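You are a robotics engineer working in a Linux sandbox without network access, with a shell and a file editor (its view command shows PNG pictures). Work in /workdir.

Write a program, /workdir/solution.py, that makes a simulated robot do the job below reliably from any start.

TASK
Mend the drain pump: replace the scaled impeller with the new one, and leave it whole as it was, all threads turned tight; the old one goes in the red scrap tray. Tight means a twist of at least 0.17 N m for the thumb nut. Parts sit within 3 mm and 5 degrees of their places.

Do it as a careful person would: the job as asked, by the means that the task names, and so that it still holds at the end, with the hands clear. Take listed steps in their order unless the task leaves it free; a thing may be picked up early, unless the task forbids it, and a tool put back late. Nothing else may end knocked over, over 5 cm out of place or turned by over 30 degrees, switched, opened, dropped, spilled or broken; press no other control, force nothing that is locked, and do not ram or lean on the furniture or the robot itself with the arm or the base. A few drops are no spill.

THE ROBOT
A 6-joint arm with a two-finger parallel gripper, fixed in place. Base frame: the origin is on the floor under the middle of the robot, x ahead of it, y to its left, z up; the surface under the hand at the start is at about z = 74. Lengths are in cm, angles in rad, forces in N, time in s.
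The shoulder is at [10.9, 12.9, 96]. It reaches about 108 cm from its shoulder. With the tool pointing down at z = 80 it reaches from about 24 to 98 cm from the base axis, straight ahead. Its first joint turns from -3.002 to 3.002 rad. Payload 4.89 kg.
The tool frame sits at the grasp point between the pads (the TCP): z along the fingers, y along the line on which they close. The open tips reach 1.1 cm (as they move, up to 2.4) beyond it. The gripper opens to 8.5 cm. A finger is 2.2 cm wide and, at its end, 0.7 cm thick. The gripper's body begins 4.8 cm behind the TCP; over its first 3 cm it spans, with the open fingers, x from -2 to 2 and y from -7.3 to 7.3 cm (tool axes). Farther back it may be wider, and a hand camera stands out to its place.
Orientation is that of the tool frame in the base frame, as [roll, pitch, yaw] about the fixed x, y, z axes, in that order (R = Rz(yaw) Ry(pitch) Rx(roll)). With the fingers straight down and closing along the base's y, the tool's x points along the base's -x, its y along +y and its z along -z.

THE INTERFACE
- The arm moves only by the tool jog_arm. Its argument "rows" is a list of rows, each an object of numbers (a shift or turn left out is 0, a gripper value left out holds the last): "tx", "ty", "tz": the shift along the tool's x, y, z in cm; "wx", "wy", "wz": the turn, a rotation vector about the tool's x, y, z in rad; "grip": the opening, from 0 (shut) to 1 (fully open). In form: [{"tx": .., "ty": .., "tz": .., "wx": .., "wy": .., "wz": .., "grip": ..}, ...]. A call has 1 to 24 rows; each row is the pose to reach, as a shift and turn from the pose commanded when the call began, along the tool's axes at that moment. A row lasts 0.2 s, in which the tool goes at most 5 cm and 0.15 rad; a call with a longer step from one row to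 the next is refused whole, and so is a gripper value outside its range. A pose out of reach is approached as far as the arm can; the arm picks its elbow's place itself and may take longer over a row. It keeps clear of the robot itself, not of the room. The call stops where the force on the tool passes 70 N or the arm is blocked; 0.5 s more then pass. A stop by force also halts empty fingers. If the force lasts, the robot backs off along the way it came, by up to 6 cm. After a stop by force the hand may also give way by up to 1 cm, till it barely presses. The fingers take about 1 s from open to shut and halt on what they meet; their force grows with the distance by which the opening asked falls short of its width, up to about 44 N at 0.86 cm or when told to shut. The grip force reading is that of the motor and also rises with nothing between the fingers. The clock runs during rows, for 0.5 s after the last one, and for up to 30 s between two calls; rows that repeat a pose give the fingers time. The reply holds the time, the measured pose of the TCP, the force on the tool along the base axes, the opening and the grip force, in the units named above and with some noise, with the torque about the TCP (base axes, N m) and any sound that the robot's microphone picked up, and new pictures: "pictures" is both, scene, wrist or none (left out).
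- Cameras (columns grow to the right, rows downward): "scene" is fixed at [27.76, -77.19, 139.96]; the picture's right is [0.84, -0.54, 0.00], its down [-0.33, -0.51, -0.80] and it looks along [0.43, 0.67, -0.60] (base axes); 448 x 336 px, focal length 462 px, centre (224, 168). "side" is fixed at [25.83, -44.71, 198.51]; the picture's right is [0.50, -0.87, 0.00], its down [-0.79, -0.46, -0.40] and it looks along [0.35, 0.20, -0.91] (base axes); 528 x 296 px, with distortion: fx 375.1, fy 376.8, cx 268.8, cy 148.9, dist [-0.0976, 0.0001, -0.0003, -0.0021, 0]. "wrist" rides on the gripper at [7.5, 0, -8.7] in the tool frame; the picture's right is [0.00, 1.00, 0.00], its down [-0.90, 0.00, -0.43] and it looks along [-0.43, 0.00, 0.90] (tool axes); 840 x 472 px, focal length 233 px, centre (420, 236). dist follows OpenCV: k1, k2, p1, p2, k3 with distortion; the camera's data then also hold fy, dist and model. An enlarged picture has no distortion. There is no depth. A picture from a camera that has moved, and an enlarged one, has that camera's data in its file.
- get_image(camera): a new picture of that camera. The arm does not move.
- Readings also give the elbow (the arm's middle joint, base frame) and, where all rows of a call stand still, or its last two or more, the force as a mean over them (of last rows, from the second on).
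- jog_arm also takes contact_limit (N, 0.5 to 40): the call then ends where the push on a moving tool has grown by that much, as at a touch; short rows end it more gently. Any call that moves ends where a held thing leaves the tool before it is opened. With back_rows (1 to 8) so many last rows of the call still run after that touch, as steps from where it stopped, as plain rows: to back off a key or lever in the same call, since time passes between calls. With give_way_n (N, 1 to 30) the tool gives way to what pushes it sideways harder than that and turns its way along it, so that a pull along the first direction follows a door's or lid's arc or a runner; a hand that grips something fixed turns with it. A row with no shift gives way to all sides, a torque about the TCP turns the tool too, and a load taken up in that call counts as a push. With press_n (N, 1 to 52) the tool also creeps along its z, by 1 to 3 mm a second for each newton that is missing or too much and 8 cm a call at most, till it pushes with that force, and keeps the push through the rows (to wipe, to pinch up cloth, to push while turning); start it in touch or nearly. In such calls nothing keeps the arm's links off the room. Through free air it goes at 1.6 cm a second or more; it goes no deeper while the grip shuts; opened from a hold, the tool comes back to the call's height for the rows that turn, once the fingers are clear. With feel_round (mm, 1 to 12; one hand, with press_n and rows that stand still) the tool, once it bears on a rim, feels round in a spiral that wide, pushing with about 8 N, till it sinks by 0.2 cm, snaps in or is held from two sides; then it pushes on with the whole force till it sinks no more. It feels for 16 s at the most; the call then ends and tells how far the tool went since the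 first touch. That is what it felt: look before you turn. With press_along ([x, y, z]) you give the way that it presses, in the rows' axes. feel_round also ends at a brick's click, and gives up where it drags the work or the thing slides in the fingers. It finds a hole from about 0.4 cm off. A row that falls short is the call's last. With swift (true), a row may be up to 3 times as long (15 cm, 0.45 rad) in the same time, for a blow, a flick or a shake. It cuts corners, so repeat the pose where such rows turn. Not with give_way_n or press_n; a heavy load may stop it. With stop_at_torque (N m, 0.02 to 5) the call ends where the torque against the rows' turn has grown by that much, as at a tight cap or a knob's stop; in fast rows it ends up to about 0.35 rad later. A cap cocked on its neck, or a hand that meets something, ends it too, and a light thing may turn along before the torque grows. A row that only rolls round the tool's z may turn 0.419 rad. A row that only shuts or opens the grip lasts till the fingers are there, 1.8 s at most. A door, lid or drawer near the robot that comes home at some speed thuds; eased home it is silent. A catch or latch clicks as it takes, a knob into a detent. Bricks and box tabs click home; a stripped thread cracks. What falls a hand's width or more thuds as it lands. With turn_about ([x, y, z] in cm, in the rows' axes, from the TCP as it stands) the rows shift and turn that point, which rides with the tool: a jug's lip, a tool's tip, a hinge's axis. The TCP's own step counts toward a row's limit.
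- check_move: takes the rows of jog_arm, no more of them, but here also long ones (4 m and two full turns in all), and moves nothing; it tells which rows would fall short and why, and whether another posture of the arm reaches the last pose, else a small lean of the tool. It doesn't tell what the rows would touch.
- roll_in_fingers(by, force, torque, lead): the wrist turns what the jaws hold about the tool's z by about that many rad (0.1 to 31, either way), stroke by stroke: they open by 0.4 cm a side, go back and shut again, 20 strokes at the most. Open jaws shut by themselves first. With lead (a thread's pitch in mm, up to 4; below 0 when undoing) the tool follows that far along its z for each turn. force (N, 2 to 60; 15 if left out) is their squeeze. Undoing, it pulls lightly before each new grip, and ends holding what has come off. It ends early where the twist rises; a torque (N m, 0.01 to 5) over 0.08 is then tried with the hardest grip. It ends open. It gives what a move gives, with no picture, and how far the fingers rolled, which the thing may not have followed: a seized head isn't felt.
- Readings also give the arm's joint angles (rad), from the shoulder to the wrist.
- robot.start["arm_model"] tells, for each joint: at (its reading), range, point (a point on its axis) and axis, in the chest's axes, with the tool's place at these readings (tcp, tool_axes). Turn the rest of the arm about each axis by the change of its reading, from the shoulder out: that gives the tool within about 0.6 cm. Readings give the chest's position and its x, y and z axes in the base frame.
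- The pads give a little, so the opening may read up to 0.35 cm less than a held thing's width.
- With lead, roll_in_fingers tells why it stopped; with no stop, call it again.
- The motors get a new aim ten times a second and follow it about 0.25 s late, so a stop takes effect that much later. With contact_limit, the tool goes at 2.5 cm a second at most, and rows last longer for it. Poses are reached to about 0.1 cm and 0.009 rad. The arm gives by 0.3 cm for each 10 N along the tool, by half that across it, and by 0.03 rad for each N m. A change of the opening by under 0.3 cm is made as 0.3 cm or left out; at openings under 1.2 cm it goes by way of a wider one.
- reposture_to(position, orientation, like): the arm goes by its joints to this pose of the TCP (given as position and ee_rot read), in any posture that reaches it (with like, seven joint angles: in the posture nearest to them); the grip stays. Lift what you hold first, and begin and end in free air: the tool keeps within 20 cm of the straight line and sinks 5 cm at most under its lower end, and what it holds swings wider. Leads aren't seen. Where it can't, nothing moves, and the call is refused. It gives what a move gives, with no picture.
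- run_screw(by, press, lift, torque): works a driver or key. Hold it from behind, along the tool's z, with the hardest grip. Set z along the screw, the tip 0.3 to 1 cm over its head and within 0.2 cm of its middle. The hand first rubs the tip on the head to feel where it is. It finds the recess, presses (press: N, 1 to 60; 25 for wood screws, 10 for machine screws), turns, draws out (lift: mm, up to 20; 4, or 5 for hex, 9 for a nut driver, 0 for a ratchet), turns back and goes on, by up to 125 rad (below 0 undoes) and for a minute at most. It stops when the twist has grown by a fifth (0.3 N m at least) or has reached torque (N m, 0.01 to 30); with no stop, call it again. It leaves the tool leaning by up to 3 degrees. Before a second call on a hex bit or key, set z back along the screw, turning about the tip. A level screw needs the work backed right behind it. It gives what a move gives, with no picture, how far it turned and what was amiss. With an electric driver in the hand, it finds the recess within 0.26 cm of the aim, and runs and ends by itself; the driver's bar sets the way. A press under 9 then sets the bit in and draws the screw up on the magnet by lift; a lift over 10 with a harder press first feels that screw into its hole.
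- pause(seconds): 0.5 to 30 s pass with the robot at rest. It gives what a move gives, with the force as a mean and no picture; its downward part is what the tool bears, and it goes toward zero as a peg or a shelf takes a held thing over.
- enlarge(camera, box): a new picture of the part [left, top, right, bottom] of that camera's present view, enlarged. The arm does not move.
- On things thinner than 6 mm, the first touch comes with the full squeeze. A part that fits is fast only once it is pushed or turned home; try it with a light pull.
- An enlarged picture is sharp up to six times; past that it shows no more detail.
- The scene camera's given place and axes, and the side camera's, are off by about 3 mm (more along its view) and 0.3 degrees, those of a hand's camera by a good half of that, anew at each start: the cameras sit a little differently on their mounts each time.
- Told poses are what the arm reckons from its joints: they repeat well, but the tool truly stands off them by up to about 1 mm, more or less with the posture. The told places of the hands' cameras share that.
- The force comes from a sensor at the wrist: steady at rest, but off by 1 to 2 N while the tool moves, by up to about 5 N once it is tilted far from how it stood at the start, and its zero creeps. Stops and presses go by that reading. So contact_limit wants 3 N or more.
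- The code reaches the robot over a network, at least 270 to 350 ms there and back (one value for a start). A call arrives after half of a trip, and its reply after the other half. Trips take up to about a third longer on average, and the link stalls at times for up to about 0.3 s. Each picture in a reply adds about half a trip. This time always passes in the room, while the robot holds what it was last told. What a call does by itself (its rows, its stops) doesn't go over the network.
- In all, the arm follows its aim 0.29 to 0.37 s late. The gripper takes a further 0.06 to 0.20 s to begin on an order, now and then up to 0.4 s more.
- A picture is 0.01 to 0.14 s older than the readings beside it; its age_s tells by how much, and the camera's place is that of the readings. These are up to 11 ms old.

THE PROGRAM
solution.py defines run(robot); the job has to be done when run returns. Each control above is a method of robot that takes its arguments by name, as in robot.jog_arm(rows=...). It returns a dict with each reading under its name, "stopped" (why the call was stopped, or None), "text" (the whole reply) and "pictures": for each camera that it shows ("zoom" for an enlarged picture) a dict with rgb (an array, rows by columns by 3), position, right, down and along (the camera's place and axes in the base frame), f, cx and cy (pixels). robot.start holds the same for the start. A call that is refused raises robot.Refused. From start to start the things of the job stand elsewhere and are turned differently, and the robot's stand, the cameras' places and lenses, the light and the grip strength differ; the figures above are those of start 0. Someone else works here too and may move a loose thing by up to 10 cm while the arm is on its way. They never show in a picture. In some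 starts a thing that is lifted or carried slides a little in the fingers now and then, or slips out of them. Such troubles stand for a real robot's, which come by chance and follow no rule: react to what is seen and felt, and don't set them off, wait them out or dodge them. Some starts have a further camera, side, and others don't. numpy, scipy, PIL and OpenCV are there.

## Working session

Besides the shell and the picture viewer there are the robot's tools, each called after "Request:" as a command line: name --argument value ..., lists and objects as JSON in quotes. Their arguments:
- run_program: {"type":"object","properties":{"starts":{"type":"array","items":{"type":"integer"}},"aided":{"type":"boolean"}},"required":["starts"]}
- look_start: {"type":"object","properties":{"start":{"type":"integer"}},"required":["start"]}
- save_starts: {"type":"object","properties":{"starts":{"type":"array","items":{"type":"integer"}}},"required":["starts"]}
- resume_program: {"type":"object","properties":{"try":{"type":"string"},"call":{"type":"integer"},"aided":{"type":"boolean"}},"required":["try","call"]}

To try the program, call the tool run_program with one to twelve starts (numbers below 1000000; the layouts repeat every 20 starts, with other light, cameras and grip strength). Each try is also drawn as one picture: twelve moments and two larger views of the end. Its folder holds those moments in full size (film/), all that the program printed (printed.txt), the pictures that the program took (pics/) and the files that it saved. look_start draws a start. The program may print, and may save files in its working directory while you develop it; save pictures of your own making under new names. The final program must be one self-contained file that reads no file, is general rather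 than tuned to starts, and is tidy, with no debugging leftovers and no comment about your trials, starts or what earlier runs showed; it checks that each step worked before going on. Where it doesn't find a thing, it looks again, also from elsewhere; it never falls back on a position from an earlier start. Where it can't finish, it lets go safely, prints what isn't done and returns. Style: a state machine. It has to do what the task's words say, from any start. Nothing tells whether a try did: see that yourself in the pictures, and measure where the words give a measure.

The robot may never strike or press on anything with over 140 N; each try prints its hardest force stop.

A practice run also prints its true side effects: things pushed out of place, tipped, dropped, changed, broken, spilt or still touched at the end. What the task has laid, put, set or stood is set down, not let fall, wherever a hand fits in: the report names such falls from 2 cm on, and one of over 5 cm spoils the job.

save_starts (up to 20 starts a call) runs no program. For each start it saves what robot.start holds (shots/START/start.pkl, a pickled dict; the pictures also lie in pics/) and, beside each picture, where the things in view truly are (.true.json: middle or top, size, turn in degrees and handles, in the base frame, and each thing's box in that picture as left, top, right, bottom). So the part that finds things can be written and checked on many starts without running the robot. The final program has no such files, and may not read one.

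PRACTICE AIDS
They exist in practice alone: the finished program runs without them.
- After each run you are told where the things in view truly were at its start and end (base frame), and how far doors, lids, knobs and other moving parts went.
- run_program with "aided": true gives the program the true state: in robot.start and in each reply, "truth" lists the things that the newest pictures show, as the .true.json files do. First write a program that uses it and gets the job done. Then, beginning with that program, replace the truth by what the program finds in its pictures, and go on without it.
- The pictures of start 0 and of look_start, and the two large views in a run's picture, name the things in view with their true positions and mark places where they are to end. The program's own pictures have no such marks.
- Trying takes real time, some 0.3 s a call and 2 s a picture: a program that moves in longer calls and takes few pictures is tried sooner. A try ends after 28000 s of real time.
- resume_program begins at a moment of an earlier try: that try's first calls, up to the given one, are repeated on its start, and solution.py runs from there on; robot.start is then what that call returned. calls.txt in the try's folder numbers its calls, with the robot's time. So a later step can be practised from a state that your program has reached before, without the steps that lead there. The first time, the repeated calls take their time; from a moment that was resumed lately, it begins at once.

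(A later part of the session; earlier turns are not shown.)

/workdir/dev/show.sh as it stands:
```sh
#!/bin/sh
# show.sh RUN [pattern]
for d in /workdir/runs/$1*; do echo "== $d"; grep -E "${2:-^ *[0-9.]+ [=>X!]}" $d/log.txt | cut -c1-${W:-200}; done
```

```bash
cd /workdir && cat src/i_handle.py src/j_job.py; cat dev/shim.py dev/drop2.py
```

```text
# ---------------------------------------------------------------------------- handling the parts

class Handler(Watcher):
    """Picks parts up however they lie, carries them, and puts them down."""

    CARRY_Z = BENCH + 3         # the least height of a carried part

    def __init__(self, robot):
        super().__init__(robot)
        self.held = self.grip = self.grasp = None   # the part, its grip, and its pose in the tool's frame
        self.misses = []                            # the tool's poses at grips that failed

    def holds(self, grip):
        return abs(self.hand.opening - grip.width) < 0.35

    def check_hold(self):
        if not self.holds(self.grip):
            raise Setback(f'the {self.held.name} is not in the fingers')

    # ------------------------------------------------------------------ picking up

    def has_room(self, tool, width):
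        """Whether the gripper at this pose keeps off the bench and off the leaning leaflet."""
        x, _, z = apply(inverse(self.pump) @ tool, gripper(width)[1]).T
        foot = max(self.LEAFLET_X, apply(inverse(self.pump), tool[:3, 3])[0] + 2.5)
        return z.min() > BENCH + 0.12 - SEAT and (x - 0.75 * (z + SEAT - BENCH)).max() < foot

    def grip_cost(self, part, grip, tool):
        """Less for a grip that is plain, or else rights the part, with little lean and the camera on top."""
        cost = grip.rank + lean_of(tool) ** 2 + 4 * tool[2, 1] ** 2 + max(0.0, -tool[2, 0])
        cost += 0.02 * wrap(yaw_of(tool) - yaw_of(self.pump)) ** 2
        if grip.rank == 0:
            cost += 0.02 * wrap(yaw_of(grip.tool), part.period or 1e-6) ** 2
        elif part.rights_from(grip):
            cost += 2 * tilt_of(grip.landing) + lean_of(grip.landing @ grip.tool) ** 2
        else:
            cost += 5
        return cost + 3 * sum(np.abs(tool - miss).max() < 0.4 for miss in self.misses)

    def best_grip(self, part, pose):
        """The best grip on the part at this pose, the opening to come with, and whether the way is clear."""
        points = np.vstack([self.things(but=part), apply(pose, part.skin)])
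        tools = ((grip, pose @ grip.tool) for grip in part.grips)
        ranked = [(self.grip_cost(part, grip, tool), grip) for grip, tool in tools
                  if lean_of(tool) < LEAN and abs(tool[2, 1]) < 0.7 and self.has_room(tool, grip.width)]
        least, best = np.inf, None
        for cost, grip in sorted(ranked, key=lambda item: item[0]):
            for spare, extra in ((1.4, 0), (0.7, 0.5)):
                if cost + extra < least:
                    hits = grip.obstruction(pose, grip.width + spare, points)
                    total = cost + extra + (10 + hits / 4 if hits else 0)
                    if total < least and self.hand.reaches(pose @ grip.tool @ frame(-BACK * UP), self.PASS_Z):
                        least, best = total, (grip, grip.width + spare, not hits)
        if best is None:
            raise Setback(f'the {part.name} is out of reach')
        return best

    def take(self, part):
        """Grips the part as it lies and lifts it clear."""
        hand = self.hand
        grip, opening, _ = self.best_grip(part, part.pose)
        self.fly(part.pose @ grip.tool @ frame(-BACK * UP), opening)
        self.recognise(part)
        goal, part.sure = part.pose @ grip.tool, False
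        self.misses.append(goal)
        check(hand.settle(goal @ frame(-0.7 * BACK * UP)))
        stopped = hand.move(goal, 0.5, contact_limit=8)
        if not stopped:
            check(hand.settle(goal))
        elif np.linalg.norm(hand.position - goal[:3, 3]) > 0.25:
            check(stopped)
        hand.grip(0)
        self.held, self.grip, self.grasp = part, grip, inverse(hand.pose) @ part.pose
        self.check_hold()
        self.misses.pop()
        check(hand.move(raised(hand.aim, 2.5), 0.5))
        self.check_hold()

    def fetch(self, part):
        """Takes the part by its plain grip; if it has fallen over, stands it up first."""
        for _ in range(5):
            self.take(part)
            if self.grip.rank == 0:
                return
            self.set_down(self.righting_pose())
            self.take_stock()
        raise Setback(f'the {part.name} does not stand up')

    def righting_pose(self):
        """Where to put the held part down: so that it stands, or else lies handy for a grip that rights it."""
        part, grip, now = self.held, self.grip, self.hand.pose @ self.grasp
        rights = part.rights_from(grip) or (tilt_of(now) > 2.6 and grip.landing is not None)
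        attitude = grip.landing if rights else now
        attitude = upright(0, 0, 0, yaw_of(self.pump) - yaw_of(attitude @ grip.tool)) @ attitude
        points = self.things(but=part)
        for wish in ((-18, 0), (-14, 16), (-14, -14), (-26, 8), (-26, -8)):
            place = self.free_place(part, wish, room=7)
            for yaw in np.radians([0, 45, -45, 90, -90, 135, -135]):
                pose = part.resting(place, upright(0, 0, 0, yaw) @ attitude)
                if grip.obstruction(pose, grip.width + 1.4, points) or not self.hand.reaches(pose @ grip.tool, self.PASS_Z):
                    continue
                if rights:
                    return pose
                then, _, clear = self.best_grip(part, pose)
                if clear and part.rights_from(then):
                    return pose
        raise Setback(f'there is no room to stand the {part.name} up')

    # ------------------------------------------------------------------ carrying

    def carry(self, goal):
        """Takes the held part to the pose goal: slowly, and no higher over things than it has to."""
        hand, tool = self.hand, goal @ inverse(self.grasp)
        relief = Relief(self.things(but=self.held), self.pump[:3, 3], 1.0)
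        load = np.vstack([apply(self.grasp, self.held.skin), gripper(self.grip.width)[1]])
        way = [hand.aim] + hand.line(hand.aim, tool, 1.0)
        loads = [apply(pose, load) for pose in way]
        needs = [pose[2, 3] + max(1.0 - relief.clearance(points), self.CARRY_Z - points[:, 2].min())
                 for pose, points in zip(way, loads)]
        needs[0], needs[-1] = max(needs[0], hand.aim[2, 3]), max(needs[-1], tool[2, 3])
        apart = np.abs(np.subtract.outer(range(len(way)), range(len(way))))
        heights = (needs - 1.5 * np.maximum(apart - 1, 0)).max(1)
        way = [raised(pose, height - pose[2, 3]) for pose, height in zip(way, heights)]
        check(hand.move(way[0], 1.5))
        check(hand.follow(way[1:]))
        check(hand.move(tool, 1.0))
        self.check_hold()

    def facing(self, goal):
        """An upright goal, turned as the held part's symmetry allows so that the tool faces the pump's way."""
        off = wrap(yaw_of(self.pump) - yaw_of(goal @ inverse(self.grasp)))
        return goal @ upright(0, 0, 0, off - wrap(off, self.held.period or 1e-6))

    def look_in_hand(self):
        """Measures how the held part sits in the fingers."""
        part, tool = self.held, self.hand.pose
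        pose, pinch = tool @ self.grasp, self.grip.pinch
        pictures = [self.zoom(part.middle(pose), part.radius + 2)]
        sight = apply(inverse(pose @ pinch), pictures[0].eye)
        sway = 0.15 if abs(sight[2]) < 0.92 * np.linalg.norm(sight) else 0.02   # end on, a tilt doesn't show
        slid = [pose @ pinch @ frame(axes=turn((0, y * sway, z * 0.15))) @ inverse(pinch)
                for y in np.arange(-2, 2.5, 0.5) for z in (np.arange(-2, 2.5, 0.5) if part.period else [0])]
        shifts = lattice(1.0, 0.1)[:, [0, 2, 1]] @ tool[:3, :3].T
        pose, quality = max((fit(pictures, part.shape, guess, (0.5, 0.1, 0.5, 0.02, sway, 0.15), pinch)
                             for guess in (pose, sweep(pictures, part.shape, slid, shifts)[0][1])), key=lambda found: found[1])
        if quality < self.RECOGNISED:
            raise Setback(f'the {part.name} is not seen in the fingers')
        self.grasp = inverse(tool) @ pose

    def line_up(self, goal):
        """Holds the part at the pose goal, allowing for how it is seen to sit in the fingers."""
        self.carry(raised(goal, 0.8))
        self.look_in_hand()
        tool = goal @ inverse(self.grasp)
        check(self.hand.settle(raised(tool, 0.3)))
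        check(self.hand.move(tool, 0.3))

    # ------------------------------------------------------------------ putting down

    def lower(self, depth):
        """Lowers the held part till it bears, by depth at most. Gives its pose then, or None."""
        stopped = self.hand.move(raised(self.hand.aim, -depth), 0.15, contact_limit=4)
        self.check_hold()
        return self.hand.pose @ self.grasp if stopped else None

    def set_down(self, goal):
        part = self.held
        self.line_up(raised(goal, 0.8))
        pose = self.lower(1.6)
        if pose is None or abs(pose[2, 3] - goal[2, 3]) > 0.45:
            raise Setback(f'the {part.name} does not meet the surface where it should')
        part.pose = frame((*pose[:2, 3], goal[2, 3]), goal[:3, :3])
        self.release()
        if tilt_of(goal) < 0.01:
            self.recognise(part)

    def park(self, wish):
        self.set_down(self.facing(upright(*self.free_place(self.held, wish), yaw_of(self.pump))))

    def insert(self, seat, lead, slack):
        """Lowers the held part onto its seat from lead above; if it catches, tries a little aside."""
        seat = self.facing(seat)
        for aside in ((0, 0), (0, 0), (0.12, 0), (-0.12, 0), (0, 0.12), (0, -0.12)):
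            self.line_up(seat @ frame((*aside, lead)))
            pose = self.lower(lead + 0.5)
            if pose is not None and pose[2, 3] < seat[2, 3] + slack:
                self.held.pose = seat
                self.release()
                return
            check(self.hand.move(raised(self.hand.aim, lead), 0.5))
        raise Setback(f'the {self.held.name} does not go onto its place')

    def release(self):
        """Opens the fingers a little and draws them back."""
        self.hand.grip((self.grip.width if self.held else self.hand.opening) + 1.2)
        self.held = None
        self.hand.resync()
        check(self.hand.move(self.hand.aim @ frame(-BACK * UP), 1.0), 'out of reach')

    def let_go(self):
        """After a setback: puts down whatever is still held, and gets the fingers clear."""
        part, hand = self.held, self.hand
        if part and self.holds(self.grip):
            with contextlib.suppress(Setback):
                self.carry(part.resting(self.free_place(part, (-16, 0)) + 1.5 * UP, hand.pose @ self.grasp))
        if part and self.holds(self.grip):
            hand.move(raised(hand.aim, BENCH - hand.aim[2, 3]), 0.25, contact_limit=4)
            part.pose = hand.pose @ self.grasp
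        with contextlib.suppress(Setback):
            self.release()


# ---------------------------------------------------------------------------- the job

class Job(Handler):
    """The state machine. Each state looks afresh, does its step and checks it; a setback repeats it."""

    TRIES = 8
    PITCH = 0.08        # of the thumb nuts' thread
    STROKE = 5.2        # how far the wrist turns a nut with one grip
    TWIST = 0.3         # N m, to tighten a nut

    def run(self):
        states = [('find the pump', self.find_pump),
                  ('take off the right thumb nut', lambda: self.remove_nut(-1)),
                  ('take off the left thumb nut', lambda: self.remove_nut(1)),
                  ('lift off the housing', self.remove_housing),
                  ('put the scaled impeller in the scrap tray', self.scrap_old),
                  ('fit the new impeller', self.fit_new),
                  ('put the housing back', self.fit_housing),
                  ('screw on the right thumb nut', lambda: self.fit_nut(-1)),
                  ('screw on the left thumb nut', lambda: self.fit_nut(1)),
                  ('tighten the left thumb nut', lambda: self.tighten(1)),
                  ('tighten the right thumb nut', lambda: self.tighten(-1)),
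                  ('check the work', self.inspect)]
        state = setbacks = 0
        while state < len(states) and setbacks < self.TRIES:
            name, step = states[state]
            try:
                step()
                state, setbacks = state + 1, 0
            except (Setback, self.robot.Refused) as trouble:
                print(f'{name}: {trouble}')
                setbacks += 1
                self.let_go()
        self.hand.move(raised(self.hand.aim, max(0.0, self.SURVEY_Z - self.hand.aim[2, 3])))
        if state < len(states):
            print('Not done: ' + '; '.join(name for name, _ in states[state:]) + '.')
        else:
            print('The pump is mended.')

    # ------------------------------------------------------------------ the states

    def remove_nut(self, side):
        self.take_stock()
        if self.nut_on_stud(side) is not None:
            self.unscrew(side)
        else:
            self.fetch(self.nuts[side])
        self.park((-12, 9 * side))

    def remove_housing(self):
        self.take_stock()
        self.fetch(self.housing)
        self.park((-14, 0))

    def scrap_old(self):
        self.take_stock()
        if self.in_tray(self.old) and not self.best_grip(self.old, self.old.pose)[2]:
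            return
        self.fetch(self.old)
        for _ in range(3):
            goal = self.facing(upright(*self.tray[:3, 3], yaw_of(self.pump)))
            self.carry(raised(goal, 4))
            self.locate_tray([self.picture()])
            if gap(self.tray[:3, 3], goal[:3, 3]) < 1.0:
                self.set_down(goal)
                return
        raise Setback('the tray is not where it was')

    def fit_new(self):
        seat = self.shaft_seat()
        self.take_stock()
        self.fetch(self.new)
        self.line_up(self.facing(raised(seat, 2.3)))
        check(self.hand.jog([np.zeros(6)] * 4, press_n=25, feel_round=3), 'felt', 'sank')
        self.new.pose = seat
        self.release()
        height = self.height_on(self.new, seat, 1.7)
        if height is not None and height > 0.1:
            self.press_home(raised(seat, height))
            height = self.height_on(self.new, seat, 1.7)
        if height is None or height > 0.15:
            raise Setback('it is not home on the shaft')

    def fit_housing(self):
        self.take_stock()
        self.fetch(self.housing)
        self.insert(self.pump, 2.2, 0.3)
        height = self.height_on(self.housing, self.pump, 1.8)
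        if height is None or height > 0.15:
            raise Setback('it is not seated over the studs')

    def fit_nut(self, side):
        self.take_stock()
        if self.nut_on_stud(side) is None:
            self.fetch(self.nuts[side])
            self.insert(raised(self.nut_seat(side), 0.5), 1.2, 0.25)
            if self.nut_on_stud(side) is None:
                raise Setback('it does not stand on its stud')
        self.screw_on(side)
        height = self.nut_on_stud(side)
        if height is None or height > 0.15:
            raise Setback('it has not run down its thread')

    def tighten(self, side):
        self.straddle(side, -2.0)
        for twist in (self.TWIST, 0.8 * self.TWIST):
            self.hand.reply = self.robot.roll_in_fingers(by=3, lead=10 * self.PITCH, force=30, torque=twist)
            self.hand.resync()
            if 'torque asked for' in self.hand.reply['text']:
                self.release()
                return
        raise Setback('the twist asked for was not reached')

    def inspect(self):
        self.take_stock()
        if not self.in_tray(self.old):
            self.scrap_old()
        self.fly(self.pump @ downward(0, 0, 12))
        pose, quality = fit([self.zoom(apply(self.pump, (0, 0, 4)), 7.5)], CLOSED_PUMP, self.pump, (0.3, 0.3, 0.3, 0, 0, 0.05))
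        if quality < self.RECOGNISED or np.linalg.norm(pose[:3, 3] - self.pump[:3, 3]) > 0.2:
            raise Setback('the pump does not look as it did')

    # ------------------------------------------------------------------ work on the pump

    def press_home(self, pose):
        """Pushes on the impeller's hub with the shut fingers."""
        goal = pose @ downward(0, 0, self.new.height + fingertips(0))
        check(self.hand.settle(raised(goal, 1.0), width=0))
        self.hand.move(raised(goal, -0.5), 0.15, contact_limit=4)
        self.hand.jog([np.zeros(6)] * 10, press_n=45)
        check(self.hand.move(raised(goal, 3), 1.0))

    def nut_on_stud(self, side):
        """How far over its seat the nut stands on this stud, or None if it isn't there."""
        nut, seat = self.nuts[side], self.nut_seat(side)
        return self.height_on(nut, seat, 1.0) if self.is_at(nut, seat) else None

    def straddle(self, side, wrist):
        """Puts the open fingers round the nut's head, with the wrist wound to this angle."""
        nut, seat, hand = self.nuts[side], self.nut_seat(side), self.hand
        goal = raised(seat @ nut.plain.tool, 0.5 * (nut.pose[2, 3] - seat[2, 3]))
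        self.fly(raised(goal, 3.5), nut.plain.width + 1.0)
        check(hand.roll(wrist - hand.wrist))
        goal = downward(*goal[:3, 3], yaw_of(hand.aim))
        check(hand.settle(raised(goal, 2.0)))
        check(hand.move(goal, 0.5, contact_limit=8))
        check(hand.settle(goal))

    def unscrew(self, side):
        """Undoes the nut stroke by stroke, and ends holding it once a light pull lifts it."""
        nut, hand = self.nuts[side], self.hand
        self.straddle(side, self.STROKE / 2)
        rise, nut.sure = self.PITCH * self.STROKE / (2 * math.pi), False
        for stroke in range(16):
            check(hand.roll(-self.STROKE, width=0, advance=-rise * (stroke < 8)))
            if not self.holds(nut.plain):
                raise Setback('it is not in the fingers')
            if stroke >= 6:
                rest, before = hand.aim, hand.feel()
                check(hand.move(raised(rest, 0.5), 0.25))
                if (before - hand.feel())[2] < 4:
                    self.held, self.grip, self.grasp = nut, nut.plain, inverse(raised(nut.plain.tool, -0.25))
                    self.check_hold()
                    return
                check(hand.move(rest, 0.25))
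            check(hand.roll(self.STROKE, width=nut.plain.width + 1.0))
        raise Setback('it does not come off its thread')

    def screw_on(self, side):
        """Runs the nut down stroke by stroke, pressing lightly, till the twist rises."""
        nut, hand = self.nuts[side], self.hand
        self.straddle(side, -self.STROKE / 2)
        for _ in range(14):
            hand.grip(0)
            if not self.holds(nut.plain):
                raise Setback('it is not in the fingers')
            if hand.roll(self.STROKE, advance=0.15, stop_at_torque=0.1):
                break
            check(hand.roll(-self.STROKE, width=nut.plain.width + 1.0, advance=-0.15))
        self.release()


def run(robot):
    Job(robot).run()


# ---- development shim
import time as _time
_last = {}
class _Spy:
    def __init__(self, robot):
        self._r = robot; self.start = robot.start; self.Refused = robot.Refused
    def __getattr__(self, name):
        f = getattr(self._r, name)
        def call(**kw):
            r = f(**kw); _last['n'] = _last.get('n', 0) + 1
            if r.get('truth') is not None: _last['truth'] = r['truth']
            if 'clock' in r: _last['clock'] = r['clock']
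            skip = ('stops so far', 'joint angles', 'elbow', 'chest', 'position', 'ee_rot', 'contact_force', 'ft_torque', 'opening', 'grip_force', 'clock', 'joints allow', 'mean force', 'truth', 'picture', 'force stops')
            extra = [l for l in r.get('text', '').split('\n') if l and not l.startswith(skip)]
            if name in ('jog_arm', 'roll_in_fingers'):
                opts = {k: v for k, v in kw.items() if k != 'rows'}
                routine = r['stopped'] and ('as much as was asked' in r['stopped']) and kw.get('contact_limit') == 4
                tag = '!' if (r['stopped'] or extra) and not routine else ' '
                _log(f"{tag} #{_last['n']} {name[:4]} {len(kw.get('rows', []))} {opts or ''} p={r['position']} q6={r['joint angles'][-1]} F={r.get('mean force') or r['contact_force']} Tz={r['ft_torque'][2]} o={r['opening']} {' | '.join(extra)[:260]}")
            if name == 'check_move' and 'short' in r['text']: _log(f"  #{_last['n']} check {r['text'][:150]}")
            return r
        return call
def _log(s):
    with open('log.txt', 'a') as f: f.write(f"{_last.get('clock', 0):6.1f} {s}\n")
def _near(part, pose):
    name = {'housing': 'pump housing'}.get(part.name, part.name)
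    c = apply(pose, (-1.2 if part.name == 'housing' else 0, 0, {'housing': 3.03, 'thumb nut': 2.2}.get(part.name, 1.2)))
    T = [t for t in _last.get('truth', []) if t['name'] == name and 'centre' in t]
    if not T: return f'tilt={math.degrees(tilt_of(pose)):.1f}'
    t = min(T, key=lambda t: np.linalg.norm(np.array(t['centre']) - c))
    dy = wrap(yaw_of(pose) - math.radians(t['yaw'] + 90), part.period) if part.period else 0
    return f"err={np.round(c - t['centre'], 2)} dyaw={math.degrees(dy):.1f} tilt={math.degrees(tilt_of(pose)):.1f}/{t['tilt']}"
def _loc(s, p): return np.round(apply(inverse(s.pump), p) + (0, 0, 6), 1)
_fit = fit
def fit(*a, **k):
    p, q = _fit(*a, **k); _last['q'] = round(float(q), 2); return p, q
_sweep = sweep
def sweep(*a, **k):
    F = _sweep(*a, **k); _last['s'] = [round(float(f[0]), 2) for f in F[:3]]
    if len(a[3]) == 49 and len(a[0]) == 3: _last.setdefault('still', []).append(_last['s'][0])
    return F
_find_pose = find_pose
def find_pose(pictures, part, point, *a):
    t = _time.time(); p, q = _find_pose(pictures, part, point, *a)
    _log(f"= find_pose #{_last['n']} {part.name} clue={_loc(_last['job'], point)} q={q:.2f} at={_loc(_last['job'], part.middle(p))} {_near(part, p)} {_time.time() - t:.0f}s"); return p, q
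def _wrap(name, after=None):
    f = getattr(Job, name)
    def g(self, *a, **k):
        _last['job'] = self
        if after is None: _log(f'> {name} {[getattr(x, "name", x) for x in a if not isinstance(x, np.ndarray)]} #{_last.get("n")}')
        try: r = f(self, *a, **k)
        except Setback as e:
            if e is not _last.get('e'): _log(f'X {name}: {e} q={_last.get("q")} s={_last.get("s")}')
            _last['e'] = e; raise
        if after: _log(f'= {name} #{_last.get("n")} ' + after(self, r, *a))
        return r
    setattr(Job, name, g)
for _n in ('find_pump', 'remove_nut', 'remove_housing', 'scrap_old', 'fit_new', 'fit_housing', 'fit_nut', 'tighten', 'inspect', 'let_go', 'press_home'): _wrap(_n)
_wrap('measure_pump', lambda s, r, *a: f"{r} q={_last['q']} " + (f"pump={np.round(s.pump[:3, 3], 2)} {math.degrees(yaw_of(s.pump)):.1f} mount={np.round(s.mount[:3, 3], 2)} {_near(s.housing, s.pump)}" if r else ''))
_wrap('height_on', lambda s, r, p, *a: f"{p.name} h={r if r is None else round(r, 2)} q={_last['q']} {_near(p, p.pose) if p.pose is not None else ''}")
_wrap('recognise', lambda s, r, p, *a: f"{p.name} q={_last['q']} at={_loc(s, p.middle(p.pose))} {_near(p, p.pose)}")
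_wrap('look_in_hand', lambda s, r: f"{s.held.name} q={_last['q']} slid={np.round((s.grip.tool @ s.grasp)[:3, 3], 2)} {np.round(np.degrees(angle_of(s.grip.tool @ s.grasp)), 1)} {_near(s.held, s.hand.pose @ s.grasp)}")
_wrap('take_stock', lambda s, r: f"still={_last.pop('still', '')} tray={_loc(s, s.tray[:3, 3])} " + str([np.round(s.tray[:3, 3] - t['top'], 1).tolist() for t in _last.get('truth', []) if t['name'] == 'scrap tray']))
_wrap('best_grip', lambda s, r, p, pose: f"{p.name} rank={r[0].rank:.1f} w={r[0].width} open={r[1]:.1f} clear={r[2]} lean={math.degrees(lean_of(pose @ r[0].tool)):.0f} slope={(pose @ r[0].tool)[2, 1]:.2f} land={r[0].landing is not None and round(math.degrees(tilt_of(r[0].landing)))}")
_wrap('righting_pose', lambda s, r: f"at={_loc(s, s.held.middle(r))} tilt={math.degrees(tilt_of(r)):.0f} lean={math.degrees(lean_of(r @ s.grip.tool)):.0f}")
_wrap('lower', lambda s, r, d: f"{None if r is None else _loc(s, r[:3, 3])} {None if r is None else round(apply(r, s.held.skin)[:, 2].min() - BENCH, 2)}")
def run(robot):
    t = _time.time(); Job(_Spy(robot)).run(); print('real', round(_time.time() - t))

# ---- test drops
_CHANCE = {'thumb nut': 0.3, 'housing': 0.55, 'scaled impeller': 0.6, 'new impeller': 0.6}
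class _Dropper(_Spy):
    def __init__(self, robot):
        super().__init__(robot)
        self.rng = np.random.default_rng(int(robot.start['pictures']['wrist']['rgb'].mean() * 1e4) + 1)
        self.left = None; self.seen = set()
    def jog_arm(self, **kw):
        call = _Spy.__getattr__(self, 'jog_arm'); job = _last.get('job')
        part = job and job.held
        if not part: self.left = None; return call(**kw)
        key = (id(part), _last.get('state'))
        if key not in self.seen:
            self.seen.add(key)
            if self.rng.random() < _CHANCE[part.name]: self.left = int(self.rng.integers(4, 42))
        rows = kw['rows']
        if self.left is None or len(kw) > 1 or any('grip' in r for r in rows): return call(**kw)
        if self.left >= len(rows): self.left -= len(rows); return call(**kw)
        rows = rows[:self.left + 2]
        for r in rows[max(0, self.left - 1):]: r['grip'] = min(1, (job.grip.width + 0.6) / 8.5)
        self.left = None
        call(rows=rows); r = call(rows=[dict(grip=0)])
        _log(f"! TEST DROP {part.name} at {_loc(job, r['position'])}")
        return {**r, 'stopped': 'test drop', 'text': 'is now the measured one'}
def _mark(name):
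    f = getattr(Job, name)
    def g(self, *a): _last['state'] = (name, a); return f(self, *a)
    setattr(Job, name, g)
for _n in ('remove_nut', 'remove_housing', 'scrap_old', 'fit_new', 'fit_housing', 'fit_nut'): _mark(_n)
def run(robot):
    t = _time.time(); Job(_Dropper(robot)).run(); print('real', round(_time.time() - t))
```

```bash
cd /workdir && ls runs | tail -20; W=210 dev/show.sh 022_start2 | head -120
```

```text
018_start12
018_start14
018_start16
018_start3
018_start5
018_start7
018_start9
019_start0
020_start0
020_start11
020_start7
021_start7
022_start1
022_start2
022_start3
022_start4
022_start5
022_start6
022_start8
022_start9
== /workdir/runs/022_start2
   0.0 > find_pump [] #1
  19.7 = measure_pump #15 True q=0.8 pump=[18.92 52.34 80.  ] 89.9 mount=[ 0.07 -0.24 -0.01] err=[-0.09  0.04  0.03] dyaw=-0.1 tilt=0.0/0
  19.7 > remove_nut [-1] #15
  47.3 = find_pose #28 new impeller clue=[ -7.2 -13.5   1.1] q=0.78 at=[ -7.2 -13.5   1.2] err=[-0.07  0.06  0.06] dyaw=0.4 tilt=0.2/0 19s
  47.3 = take_stock #28 still=[0.57, 0.54, 0.59] tray=[ 0.9 16.9  0.4] [[0.0, -0.1, 0.0]]
  59.0 = height_on #31 thumb nut h=-0.02 q=0.93 err=[-0.09  0.05 -0.02] dyaw=0.0 tilt=0.0/0
 156.9 = look_in_hand #68 thumb nut q=0.9 slid=[ 0.08  0.07 -0.05] [-0.2 -0.   0. ] err=[-0.11  0.07  0.03] dyaw=0.0 tilt=0.5/0
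 163.7 = lower #72 [-12.  -9.  -0.] 0.04
 167.2 = recognise #75 thumb nut q=0.89 at=[-12.   -9.    2.2] err=[-0.13  0.04  0.  ] dyaw=0.0 tilt=0.0/0
 167.2 > remove_nut [1] #75
 179.8 = take_stock #82 still=[0.61, 0.6, 0.57, 0.62] tray=[ 0.9 16.9  0.4] [[0.0, -0.1, 0.0]]
 184.2 = height_on #84 thumb nut h=-0.05 q=0.9 err=[-0.1   0.05 -0.05] dyaw=0.0 tilt=0.0/0
 281.5 = look_in_hand #118 thumb nut q=0.9 slid=[ 0.05  0.06 -0.03] [-0.4  0.3  0. ] err=[-0.06  0.03 -0.02] dyaw=0.0 tilt=0.5/1
 290.7 = lower #124 [-12.   9.   0.] 0.07
 294.5 = recognise #127 thumb nut q=0.88 at=[-12.    9.    2.2] err=[-0.1   0.01  0.  ] dyaw=0.0 tilt=0.0/0
 294.5 > remove_housing [] #127
 307.0 = take_stock #134 still=[0.66, 0.63, 0.67, 0.62] tray=[ 0.9 16.9  0.4] [[0.0, -0.1, 0.0]]
 307.0 = best_grip #135 housing rank=0.0 w=3.0 open=4.4 clear=True lean=0 slope=0.00 land=0
 312.4 = recognise #137 housing q=0.74 at=[0. 0. 9.] err=[-0.09  0.05  0.03] dyaw=-0.0 tilt=0.0/0
 334.1 ! TEST DROP housing at [-6.2 -0.2 14.5]
 334.1 X remove_housing: the move was stopped: test drop q=0.74 s=[0.62, 0.61, 0.5]
 334.1 > let_go [] #151
 338.1 > remove_housing [] #153
 365.1 = find_pose #166 housing clue=[-11.6  -0.6   0.9] q=0.66 at=[-14.3  -2.5   3. ] err=[-0.01  0.01  0.02] dyaw=-0.1 tilt=123.9/124 29s
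 365.1 = take_stock #166 still=[0.7, 0.69, 0.64, 0.66] tray=[ 0.9 16.9  0.4] [[0.0, -0.1, 0.0]]
 365.1 = best_grip #168 housing rank=1.1 w=3.0 open=4.4 clear=True lean=49 slope=0.10 land=12
 388.8 = recognise #171 housing q=0.67 at=[-14.3  -2.5   3. ] err=[-0.03 -0.02  0.02] dyaw=0.1 tilt=123.9/124
 401.5 = righting_pose #180 at=[-21.    8.5   3.9] tilt=12 lean=63
 406.9 ! #182 jog_ 24  p=[19.23, 35.89, 84.42] q6=-0.574 F=[0.0, 0.1, -0.6] Tz=-0.03 o=0.0 stopped in row 14: the held thing left the tool; the commanded pose is now the measured one
 406.9 X remove_housing: the move was stopped: stopped in row 14: the held thing left the tool; the commanded pose is now the measured one q=0.67 s=[0.66, 0.63, 0.54]
 406.9 > let_go [] #182
 410.6 > remove_housing [] #184
 436.6 = find_pose #197 housing clue=[-14.3  -2.5   3. ] q=0.67 at=[-15.3  -0.    3. ] err=[-0.03  0.13  0.01] dyaw=-0.3 tilt=123.6/124 34s
 436.6 = take_stock #197 still=[0.69, 0.69, 0.63, 0.65] tray=[ 0.9 16.9  0.4] [[0.0, -0.1, 0.0]]
 436.6 = best_grip #200 housing rank=1.1 w=3.0 open=4.4 clear=True lean=42 slope=0.10 land=19
 461.8 = recognise #202 housing q=0.68 at=[-15.3  -0.    3. ] err=[-0.01  0.11  0.01] dyaw=-0.7 tilt=123.6/124
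 478.1 = righting_pose #214 at=[-23.5   9.7   4.4] tilt=19 lean=63
 488.8 = look_in_hand #219 housing q=0.67 slid=[ 0.01  0.02 -0.16] [-1.1 -1.9 -1.8] err=[-0.09 -0.01 -0.11] dyaw=-2.0 tilt=21.4/21
 497.2 = lower #224 [-23.5   8.7   1.5] -0.03
 506.4 ! #228 jog_ 24  p=[13.62, 36.15, 99.94] q6=-1.428 F=[-2.1, -0.6, 0.0] Tz=-0.15 o=8.51 out of reach, approached as far as the arm can: row 13 (row 13: the arm would meet the robot's body; short by 0.5 cm 
 508.1 ! #230 jog_ 8  p=[13.61, 36.14, 99.93] q6=-1.429 F=[-1.7, -0.4, -0.2] Tz=-0.12 o=8.51 out of reach, approached as far as the arm can: row 1 (row 1: the arm would meet the robot's body; short by 0.8 cm an
 509.8 ! #232 jog_ 13  p=[13.64, 36.25, 99.94] q6=-1.433 F=[-1.6, -0.7, -0.1] Tz=-0.13 o=8.51 out of reach, approached as far as the arm can: row 1 (row 1: the arm would meet the robot's body; short by 1.0 cm a
 513.1 ! #234 jog_ 18  p=[13.65, 36.26, 99.94] q6=-1.433 F=[-1.7, -0.7, 0.0] Tz=-0.15 o=8.51 out of reach, approached as far as the arm can: row 1 (row 1: the arm would meet the robot's body; short by 0.8 cm an
 514.8 ! #236 jog_ 8  p=[13.65, 36.26, 99.94] q6=-1.433 F=[-1.9, -0.6, -0.1] Tz=-0.15 o=8.51 out of reach, approached as far as the arm can: row 1 (row 1: the arm would meet the robot's body; short by 1.9 cm an
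 516.5 ! #238 jog_ 13  p=[13.77, 36.21, 99.85] q6=-1.443 F=[-1.9, -0.6, 0.0] Tz=-0.15 o=8.51 out of reach, approached as far as the arm can: row 1 (row 1: the arm would meet the robot's body; short by 0.8 cm an
 516.5 = find_pose #239 housing clue=[-23.5   9.7   4.4] q=0.31 at=[-22.2  12.5   1.5] err=[-3.73  2.36 -1.78] dyaw=76.4 tilt=101.3/0 56s
 544.5 ! #240 jog_ 18  p=[13.77, 36.21, 99.86] q6=-1.442 F=[-2.1, -0.3, -0.1] Tz=-0.16 o=8.51 out of reach, approached as far as the arm can: row 1 (row 1: the arm would meet the robot's body; short by 0.8 cm a
 546.1 ! #242 jog_ 8  p=[13.77, 36.21, 99.86] q6=-1.442 F=[-2.0, -0.3, 0.4] Tz=-0.15 o=8.51 out of reach, approached as far as the arm can: row 1 (row 1: the arm would meet the robot's body; short by 1.8 cm and
 547.9 ! #244 jog_ 12  p=[13.77, 36.21, 99.86] q6=-1.442 F=[-2.4, -0.4, 0.0] Tz=-0.19 o=8.51 out of reach, approached as far as the arm can: row 1 (row 1: the arm would meet the robot's body; short by 0.9 cm an
 547.9 = find_pose #245 housing clue=[-20.6  10.8   1.5] q=0.34 at=[-17.   14.8   2.7] err=[-6.06  7.36 -0.5 ] dyaw=115.4 tilt=117.3/0 33s
 566.1 ! #246 jog_ 18  p=[13.77, 36.21, 99.86] q6=-1.442 F=[-2.1, -0.4, 0.0] Tz=-0.15 o=8.51 out of reach, approached as far as the arm can: row 1 (row 1: the arm would meet the robot's body; short by 0.6 cm an
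 567.8 ! #248 jog_ 8  p=[13.77, 36.21, 99.86] q6=-1.442 F=[-2.1, -0.2, 0.0] Tz=-0.13 o=8.51 out of reach, approached as far as the arm can: row 1 (row 1: the arm would meet the robot's body; short by 1.3 cm and
 569.5 ! #250 jog_ 12  p=[13.77, 36.21, 99.86] q6=-1.442 F=[-2.2, -0.5, 0.0] Tz=-0.17 o=8.51 out of reach, approached as far as the arm can: row 1 (row 1: the arm would meet the robot's body; short by 1.0 cm an
 569.5 = find_pose #251 housing clue=[-15.2   3.    0.9] q=0.41 at=[-11.4   3.2   4.2] err=[ 6.64 13.69  0.36] dyaw=50.9 tilt=135.0/0 23s
 585.6 ! #252 jog_ 18  p=[13.77, 36.21, 99.86] q6=-1.442 F=[-2.4, -0.5, 0.0] Tz=-0.18 o=8.51 out of reach, approached as far as the arm can: row 1 (row 1: the arm would meet the robot's body; short by 0.6 cm an
 587.3 ! #254 jog_ 8  p=[13.77, 36.21, 99.86] q6=-1.442 F=[-2.2, -0.5, -0.2] Tz=-0.17 o=8.51 out of reach, approached as far as the arm can: row 1 (row 1: the arm would meet the robot's body; short by 1.4 cm an
 589.2 ! #256 jog_ 12  p=[15.03, 36.38, 98.48] q6=-1.553 F=[-2.3, -0.8, -0.2] Tz=-0.14 o=8.51 out of reach, approached as far as the arm can: row 2 (row 2: the arm would meet the robot's body; short by 0.4 cm a
 589.2 = find_pose #257 housing clue=[-14.   -0.6   0.9] q=0.48 at=[-10.3   3.2   1.8] err=[ 7.89 14.17 -1.42] dyaw=-15.9 tilt=127.7/0 20s
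 604.4 ! #258 jog_ 18  p=[15.03, 36.39, 98.49] q6=-1.553 F=[-2.2, -1.0, -0.2] Tz=-0.15 o=8.51 out of reach, approached as far as the arm can: row 1 (row 1: the arm would meet the robot's body; short by 0.7 cm a
 606.1 ! #260 jog_ 8  p=[15.03, 36.39, 98.49] q6=-1.553 F=[-2.3, -0.7, -0.4] Tz=-0.15 o=8.51 out of reach, approached as far as the arm can: row 1 (row 1: the arm would meet the robot's body; short by 2.0 cm an
 609.8 = find_pose #263 housing clue=[-12.2  -9.6   0.9] q=0.33 at=[-11.6  -6.6   2.6] err=[15.53 13.04 -1.05] dyaw=83.4 tilt=124.7/0 26s
 638.7 = find_pose #270 housing clue=[-2.6  0.   6.3] q=0.60 at=[-0.  0.  3.] err=[9.900e+00 2.301e+01 1.000e-02] dyaw=-132.8 tilt=178.7/0 37s
 638.7 = take_stock #270 still=[0.58, 0.67, 0.7] tray=[-0.1 16.5  0.4] [[0.4, -1.1, 0.0]]
 638.7 = best_grip #280 housing rank=1.3 w=1.96 open=3.4 clear=True lean=1 slope=0.02 land=False
 673.1 X recognise: the housing is not where it was q=0.37 s=[0.7, 0.66, 0.59]
 673.1 > let_go [] #282
 677.3 > remove_housing [] #284
 703.4 = find_pose #297 housing clue=[-0.2  0.6  6.3] q=0.55 at=[-0.1  0.   3. ] err=[9.900e+00 2.296e+01 2.000e-02] dyaw=-132.9 tilt=177.8/0 20s
 703.4 = take_stock #297 still=[0.63, 0.69, 0.65] tray=[ 0.9 16.9  0.4] [[0.0, -0.1, 0.0]]
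 703.4 = best_grip #310 housing rank=1.3 w=1.96 open=3.4 clear=True lean=2 slope=0.01 land=False
 733.9 X recognise: the housing is not where it was q=0.0 s=[0.65, 0.62, 0.56]
 733.9 > let_go [] #312
 738.2 > remove_housing [] #314
 763.8 = find_pose #327 housing clue=[-0.1  0.   3. ] q=0.44 at=[-0.7  0.5  2.7] err=[ 9.35 24.72 -0.59] dyaw=48.4 tilt=160.3/0 25s
 784.4 ! #328 jog_ 20  p=[9.0, 32.92, 90.18] q6=0.358 F=[-0.2, 0.2, -1.1] Tz=-0.02 o=8.51 out of reach, approached as far as the arm can: row 17 (row 17: the arm would meet the robot's body; short by 1.3 cm and
 786.1 ! #330 jog_ 7  p=[9.01, 32.93, 90.17] q6=0.356 F=[-0.1, 0.1, -1.1] Tz=-0.02 o=8.51 out of reach, approached as far as the arm can: row 1 (row 1: the arm would meet the robot's body; short by 1.1 cm and 0
 787.8 ! #332 jog_ 17  p=[9.01, 32.93, 90.17] q6=0.356 F=[-0.1, 0.0, -1.3] Tz=-0.03 o=8.51 out of reach, approached as far as the arm can: row 1 (row 1: the arm would meet the robot's body; short by 0.4 cm and 
 787.8 = find_pose #333 housing clue=[-23.3   9.2   3. ] q=0.79 at=[-23.4   9.1   3. ] err=[-0.1   0.06  0.  ] dyaw=0.2 tilt=0.2/0 26s
 787.8 = take_stock #333 still=[0.61, 0.66, 0.62, 0.63] tray=[ 0.9 16.9  0.4] [[0.0, -0.1, 0.0]]
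 787.8 = best_grip #388 housing rank=1.0 w=3.0 open=4.4 clear=True lean=15 slope=0.00 land=0
 829.7 = recognise #390 housing q=0.81 at=[-23.4   9.1   3. ] err=[-0.12  0.08  0.03] dyaw=0.2 tilt=0.0/0
 846.2 = righting_pose #402 at=[-16.  -1.   3.] tilt=0 lean=15
 852.8 = look_in_hand #406 housing q=0.63 slid=[-0.07  0.14 -1.64] [ 3.7 -2.3 -0.3] err=[-0.08 -0.23  0.67] dyaw=-0.1 tilt=4.5/0
 861.2 = lower #412 [-15.9  -1.    0.9] 0.85
 861.2 X remove_housing: the housing does not meet the surface where it should q=0.63 s=[0.45, 0.43, 0.42]
 861.2 > let_go [] #412
 871.0 > remove_housing [] #418
 897.3 = find_pose #431 housing clue=[-13.4   0.6   0.9] q=0.75 at=[-15.1  -0.2   3.1] err=[-0.14 -0.02  0.07] dyaw=0.1 tilt=0.1/0 13s
 897.3 = take_stock #431 still=[0.69, 0.67, 0.63, 0.66] tray=[ 0.9 16.9  0.4] [[0.0, -0.1, 0.0]]
 897.3 = best_grip #432 housing rank=0.0 w=3.0 open=4.4 clear=True lean=0 slope=0.00 land=0
 915.0 = recognise #434 housing q=0.78 at=[-15.1  -0.2   3. ] err=[-0.13 -0.02  0.03] dyaw=-0.1 tilt=0.0/0
 935.3 = look_in_hand #447 housing q=0.77 slid=[ 0.29  0.12 -0.21] [ 0.7 -3.8 -0.3] err=[-0.08  0.01 -0.11] dyaw=-0.5 tilt=4.3/4
 944.8 = lower #453 [-20.6  11.8  -0. ] -0.03
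 948.4 = recognise #456 housing q=0.77 at=[-20.5  11.8   3. ] err=[-0.08  0.03  0.03] dyaw=0.1 tilt=0.0/0
 948.4 > scrap_old [] #456
 950.4 ! #457 jog_ 4  p=[7.06, 32.27, 90.96] q6=-0.693 F=[-0.4, 0.2, -2.1] Tz=-0.04 o=4.19 out of reach, approached as far as the arm can: row 2 (row 2: the arm would meet the robot's body; short by 1.5 cm and 
 952.1 ! #459 jog_ 3  p=[7.06, 32.27, 90.96] q6=-0.693 F=[-0.5, 0.0, -1.8] Tz=-0.04 o=4.19 out of reach, approached as far as the arm can: row 1 (row 1: the arm would meet the robot's body; short by 3.0 cm and 
 953.8 ! #461 jog_ 3  p=[7.06, 32.27, 90.96] q6=-0.693 F=[-0.2, -0.2, -2.0] Tz=-0.05 o=4.19 out of reach, approached as far as the arm can: row 1 (row 1: the arm would meet the robot's body; short by 3.0 cm and
 958.2 ! #463 jog_ 13  p=[7.06, 32.26, 91.01] q6=-0.682 F=[-0.7, 0.2, -2.0] Tz=-0.02 o=8.51 out of reach, approached as far as the arm can: row 1 (row 1: the arm would meet the robot's body; short by 0.5 cm and
 960.0 ! #465 jog_ 3  p=[7.06, 32.26, 91.01] q6=-0.682 F=[-0.4, 0.1, -2.1] Tz=-0.03 o=8.51 out of reach, approached as far as the arm can: row 1 (row 1: the arm would meet the robot's body; short by 3.1 cm and 
 961.7 ! #467 jog_ 9  p=[7.06, 32.26, 91.01] q6=-0.682 F=[-0.3, 0.1, -1.9] Tz=-0.03 o=8.51 out of reach, approached as far as the arm can: row 1 (row 1: the arm would meet the robot's body; short by 0.8 cm and 
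 961.7 = find_pose #468 thumb nut clue=[-25.4  11.4   0.9] q=0.38 at=[-24.2  12.    1.3] err=[ -3.12 -12.12  -0.92] dyaw=0.0 tilt=88.6/0 12s
 980.6 = find_pose #474 thumb nut clue=[-12.    9.    2.2] q=0.78 at=[-12.    9.    2.2] err=[-0.13  0.01  0.03] dyaw=0.0 tilt=0.1/0 10s
 996.3 ! #475 jog_ 20  p=[8.7, 32.91, 89.95] q6=-0.504 F=[0.0, 0.2, -1.7] Tz=-0.01 o=8.51 out of reach, approached as far as the arm can: row 11 (row 11: the arm would meet the robot's body; short by 0.9 cm and
 998.0 ! #477 jog_ 3  p=[8.7, 32.91, 89.95] q6=-0.506 F=[0.3, 0.1, -1.6] Tz=-0.03 o=8.51 out of reach, approached as far as the arm can: row 1 (row 1: the arm would meet the robot's body; short by 3.3 cm and 0.
 999.6 ! #479 jog_ 10  p=[8.7, 32.91, 89.95] q6=-0.506 F=[0.0, 0.1, -1.5] Tz=-0.02 o=8.51 out of reach, approached as far as the arm can: row 1 (row 1: the arm would meet the robot's body; short by 0.7 cm and 0
 999.6 = find_pose #480 scaled impeller clue=[-25.4  11.4   0.9] q=0.53 at=[-24.5  11.6   0.3] err=[-11.73 -24.52  -7.23] dyaw=-1.5 tilt=99.2/0 6s
 999.6 = take_stock #480 still=[0.75, 0.65, 0.19, 0.14, 0.56] tray=[-0.3 16.9  0.4] [[0.0, -1.2, 0.0]]
 999.6 X best_grip: the scaled impeller is out of reach q=0.35 s=[0.56, 0.51, 0.49]
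 999.6 > let_go [] #480
1008.8 ! #482 jog_ 5  p=[8.7, 32.91, 89.95] q6=-0.506 F=[0.1, -0.1, -1.7] Tz=-0.02 o=8.51 out of reach, approached as far as the arm can: row 1 (row 1: the arm would meet the robot's body; short by 1.0 cm and 0
1008.8 > scrap_old [] #482
1010.0 ! #483 jog_ 3  p=[8.7, 32.91, 89.95] q6=-0.506 F=[-0.1, -0.1, -1.5] Tz=-0.03 o=8.51 out of reach, approached as far as the arm can: row 1 (row 1: the arm would meet the robot's body; short by 3.3 cm and 
1011.7 ! #485 jog_ 3  p=[8.7, 32.91, 89.95] q6=-0.506 F=[0.0, 0.0, -1.6] Tz=-0.03 o=8.51 out of reach, approached as far as the arm can: row 1 (row 1: the arm would meet the robot's body; short by 3.3 cm and 0.
1013.4 ! #487 jog_ 3  p=[8.7, 32.91, 89.95] q6=-0.506 F=[-0.2, 0.2, -1.7] Tz=-0.03 o=8.51 out of reach, approached as far as the arm can: row 1 (row 1: the arm would meet the robot's body; short by 3.3 cm and 0
1013.4 = take_stock #488 still=[0.77, 0.63, 0.55, 0.44, 0.6] tray=[-0.4 16.9  0.4] [[0.0, -1.3, 0.0]]
1013.4 X best_grip: the scaled impeller is out of reach q=0.35 s=[0.6, 0.55, 0.52]
1013.4 > let_go [] #488
1017.2 ! #490 jog_ 5  p=[8.7, 32.91, 89.95] q6=-0.506 F=[0.3, 0.0, -1.3] Tz=-0.03 o=8.51 out of reach, approached as far as the arm can: row 1 (row 1: the arm would meet the robot's body; short by 1.0 cm and 0.
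```

```bash
cd /workdir && cat dev/lib.py; cat /tmp/t3.py; nproc; free -g
```

```text
import json, glob, os, sys
exec(''.join(open(f).read() for f in ['/workdir/src/'+n+'.py' for n in 'a_head b_hand c_eye d_fit d_sweep d_shapes'.split()] + sorted(glob.glob('/workdir/src/[e-j]_*.py'))))
def load(path, mount=np.eye(4)):
    path = path.replace('.png', '').replace('.json', '')
    d = json.load(open(path + '.json')); d['rgb'] = cv2.cvtColor(cv2.imread(path + '.png'), cv2.COLOR_BGR2RGB)
    return Picture(d, mount)
def overlay(pic, items, s=2, crop=None, gain=1.0):
    im = cv2.resize(np.clip(pic.rgb * gain, 0, 255).astype(np.uint8), None, fx=s, fy=s, interpolation=cv2.INTER_CUBIC)
    cols = [(255, 0, 0), (0, 255, 0), (0, 255, 255), (255, 0, 255)]; allp = []
    for i, (shape, pose) in enumerate(items):
        P, T = shape.edges(apply(inverse(pose), pic.eye))
        uv = (pic.project(apply(pose, P)) + 0.5) * s - 0.5; allp.append(uv)
        for p in uv: cv2.circle(im, (int(p[0] * 16), int(p[1] * 16)), 16, cols[i % 4], -1, cv2.LINE_AA, 4)
    if crop is not None:
        a = np.vstack(allp); lo = np.maximum(a.min(0) - crop, 0).astype(int); hi = (a.max(0) + crop).astype(int)
        im = im[lo[1]:hi[1], lo[0]:hi[0]]
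    return im
def sheet(ims, out, n=3, w=640):
    ims = [cv2.resize(i, (w, max(1, int(i.shape[0] * w / i.shape[1]))), interpolation=cv2.INTER_AREA) for i in ims]
    rows = []
    for k in range(0, len(ims), n):
        r = ims[k:k + n]; h = max(i.shape[0] for i in r)
        r = [np.pad(i, ((0, h - i.shape[0]), (0, 0), (0, 0))) for i in r] + [np.zeros((h, w, 3), np.uint8)] * (n - len(r))
        rows.append(np.hstack(r))
    cv2.imwrite(out, cv2.cvtColor(np.vstack(rows), cv2.COLOR_RGB2BGR))
def vload(run, name):
    d = np.load(f'{run}/{name}'); t = d['told']
    return Picture(dict(rgb=d['rgb'], position=t[:3, 3], right=t[:3, 0], down=t[:3, 1], along=t[:3, 2], f=float(d['f']), cx=d['c'][0], cy=d['c'][1]), np.load(f'{run}/mount.npy'))
def drops(pattern='runs/018_*'):
    for run in sorted(glob.glob('/workdir/' + pattern)):
        if os.path.exists(run + '/record.json'):
            for i, r in enumerate(json.load(open(run + '/record.json'))):
                r['run'] = run; r['id'] = run.split('/')[-1].replace('start', '') + f':{i}'; r['pump'] = np.load(run + '/pump.npy'); r['tray'] = np.load(run + '/tray.npy')
                yield r
import sys,time; sys.path.insert(0,'/workdir/dev')
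import lib
from lib import *
t=time.time(); P={'thumb nut':thumb_nut(),'housing':housing(),'scaled impeller':impeller('a'),'new impeller':impeller('b')}; print(time.time()-t, [(len(p.grips),len(p.skin),round(p.radius,2),p.height) for p in P.values()], len(gripper(3.0)[1]))
CAM=frame((7.5,0,-8.7),np.array([[0,1,0],[-0.9,0,-0.43],[-0.43,0,0.9]]).T)
for r in drops():
    if not r['truth']: continue
    part=P[r['part']]
    A,B,C=([vload(r['run'],n) for n in r[k]] for k in ('before','after','close'))
    for p in B+C: p.screen=Shape(limbs=[(PUMP_BODY,r['pump']),(TRAY,r['tray']),(fingers(8.5),p.told@inverse(CAM))])
    pts=apply(r['pump']@frame((-8,0,-0.3)),lattice(30,0.6,4.8)).reshape(101,-1,3)
    c=np.array(r['truth']['centre']); t=time.time()
    Q=changed_places(A,B,pts,part.size)
    d=[np.linalg.norm(p-c) for p in Q]
    s=''
    if Q:
        t=time.time(); pose,q=find_pose(C,part,Q[np.argmin(d)]); s=f"q={q:.2f} tilt={math.degrees(tilt_of(pose)):.0f}/{r['truth']['tilt']} {np.round(part.middle(pose)-c,1)} {time.time()-t:.0f}s"
    print(r['id'],r['part'][:7],np.round(d,1).tolist(),s,flush=True)
2
               total        used        free      shared  buff/cache   available
Mem:               3           0           3           0           0           3
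Swap:              0           0           0
```

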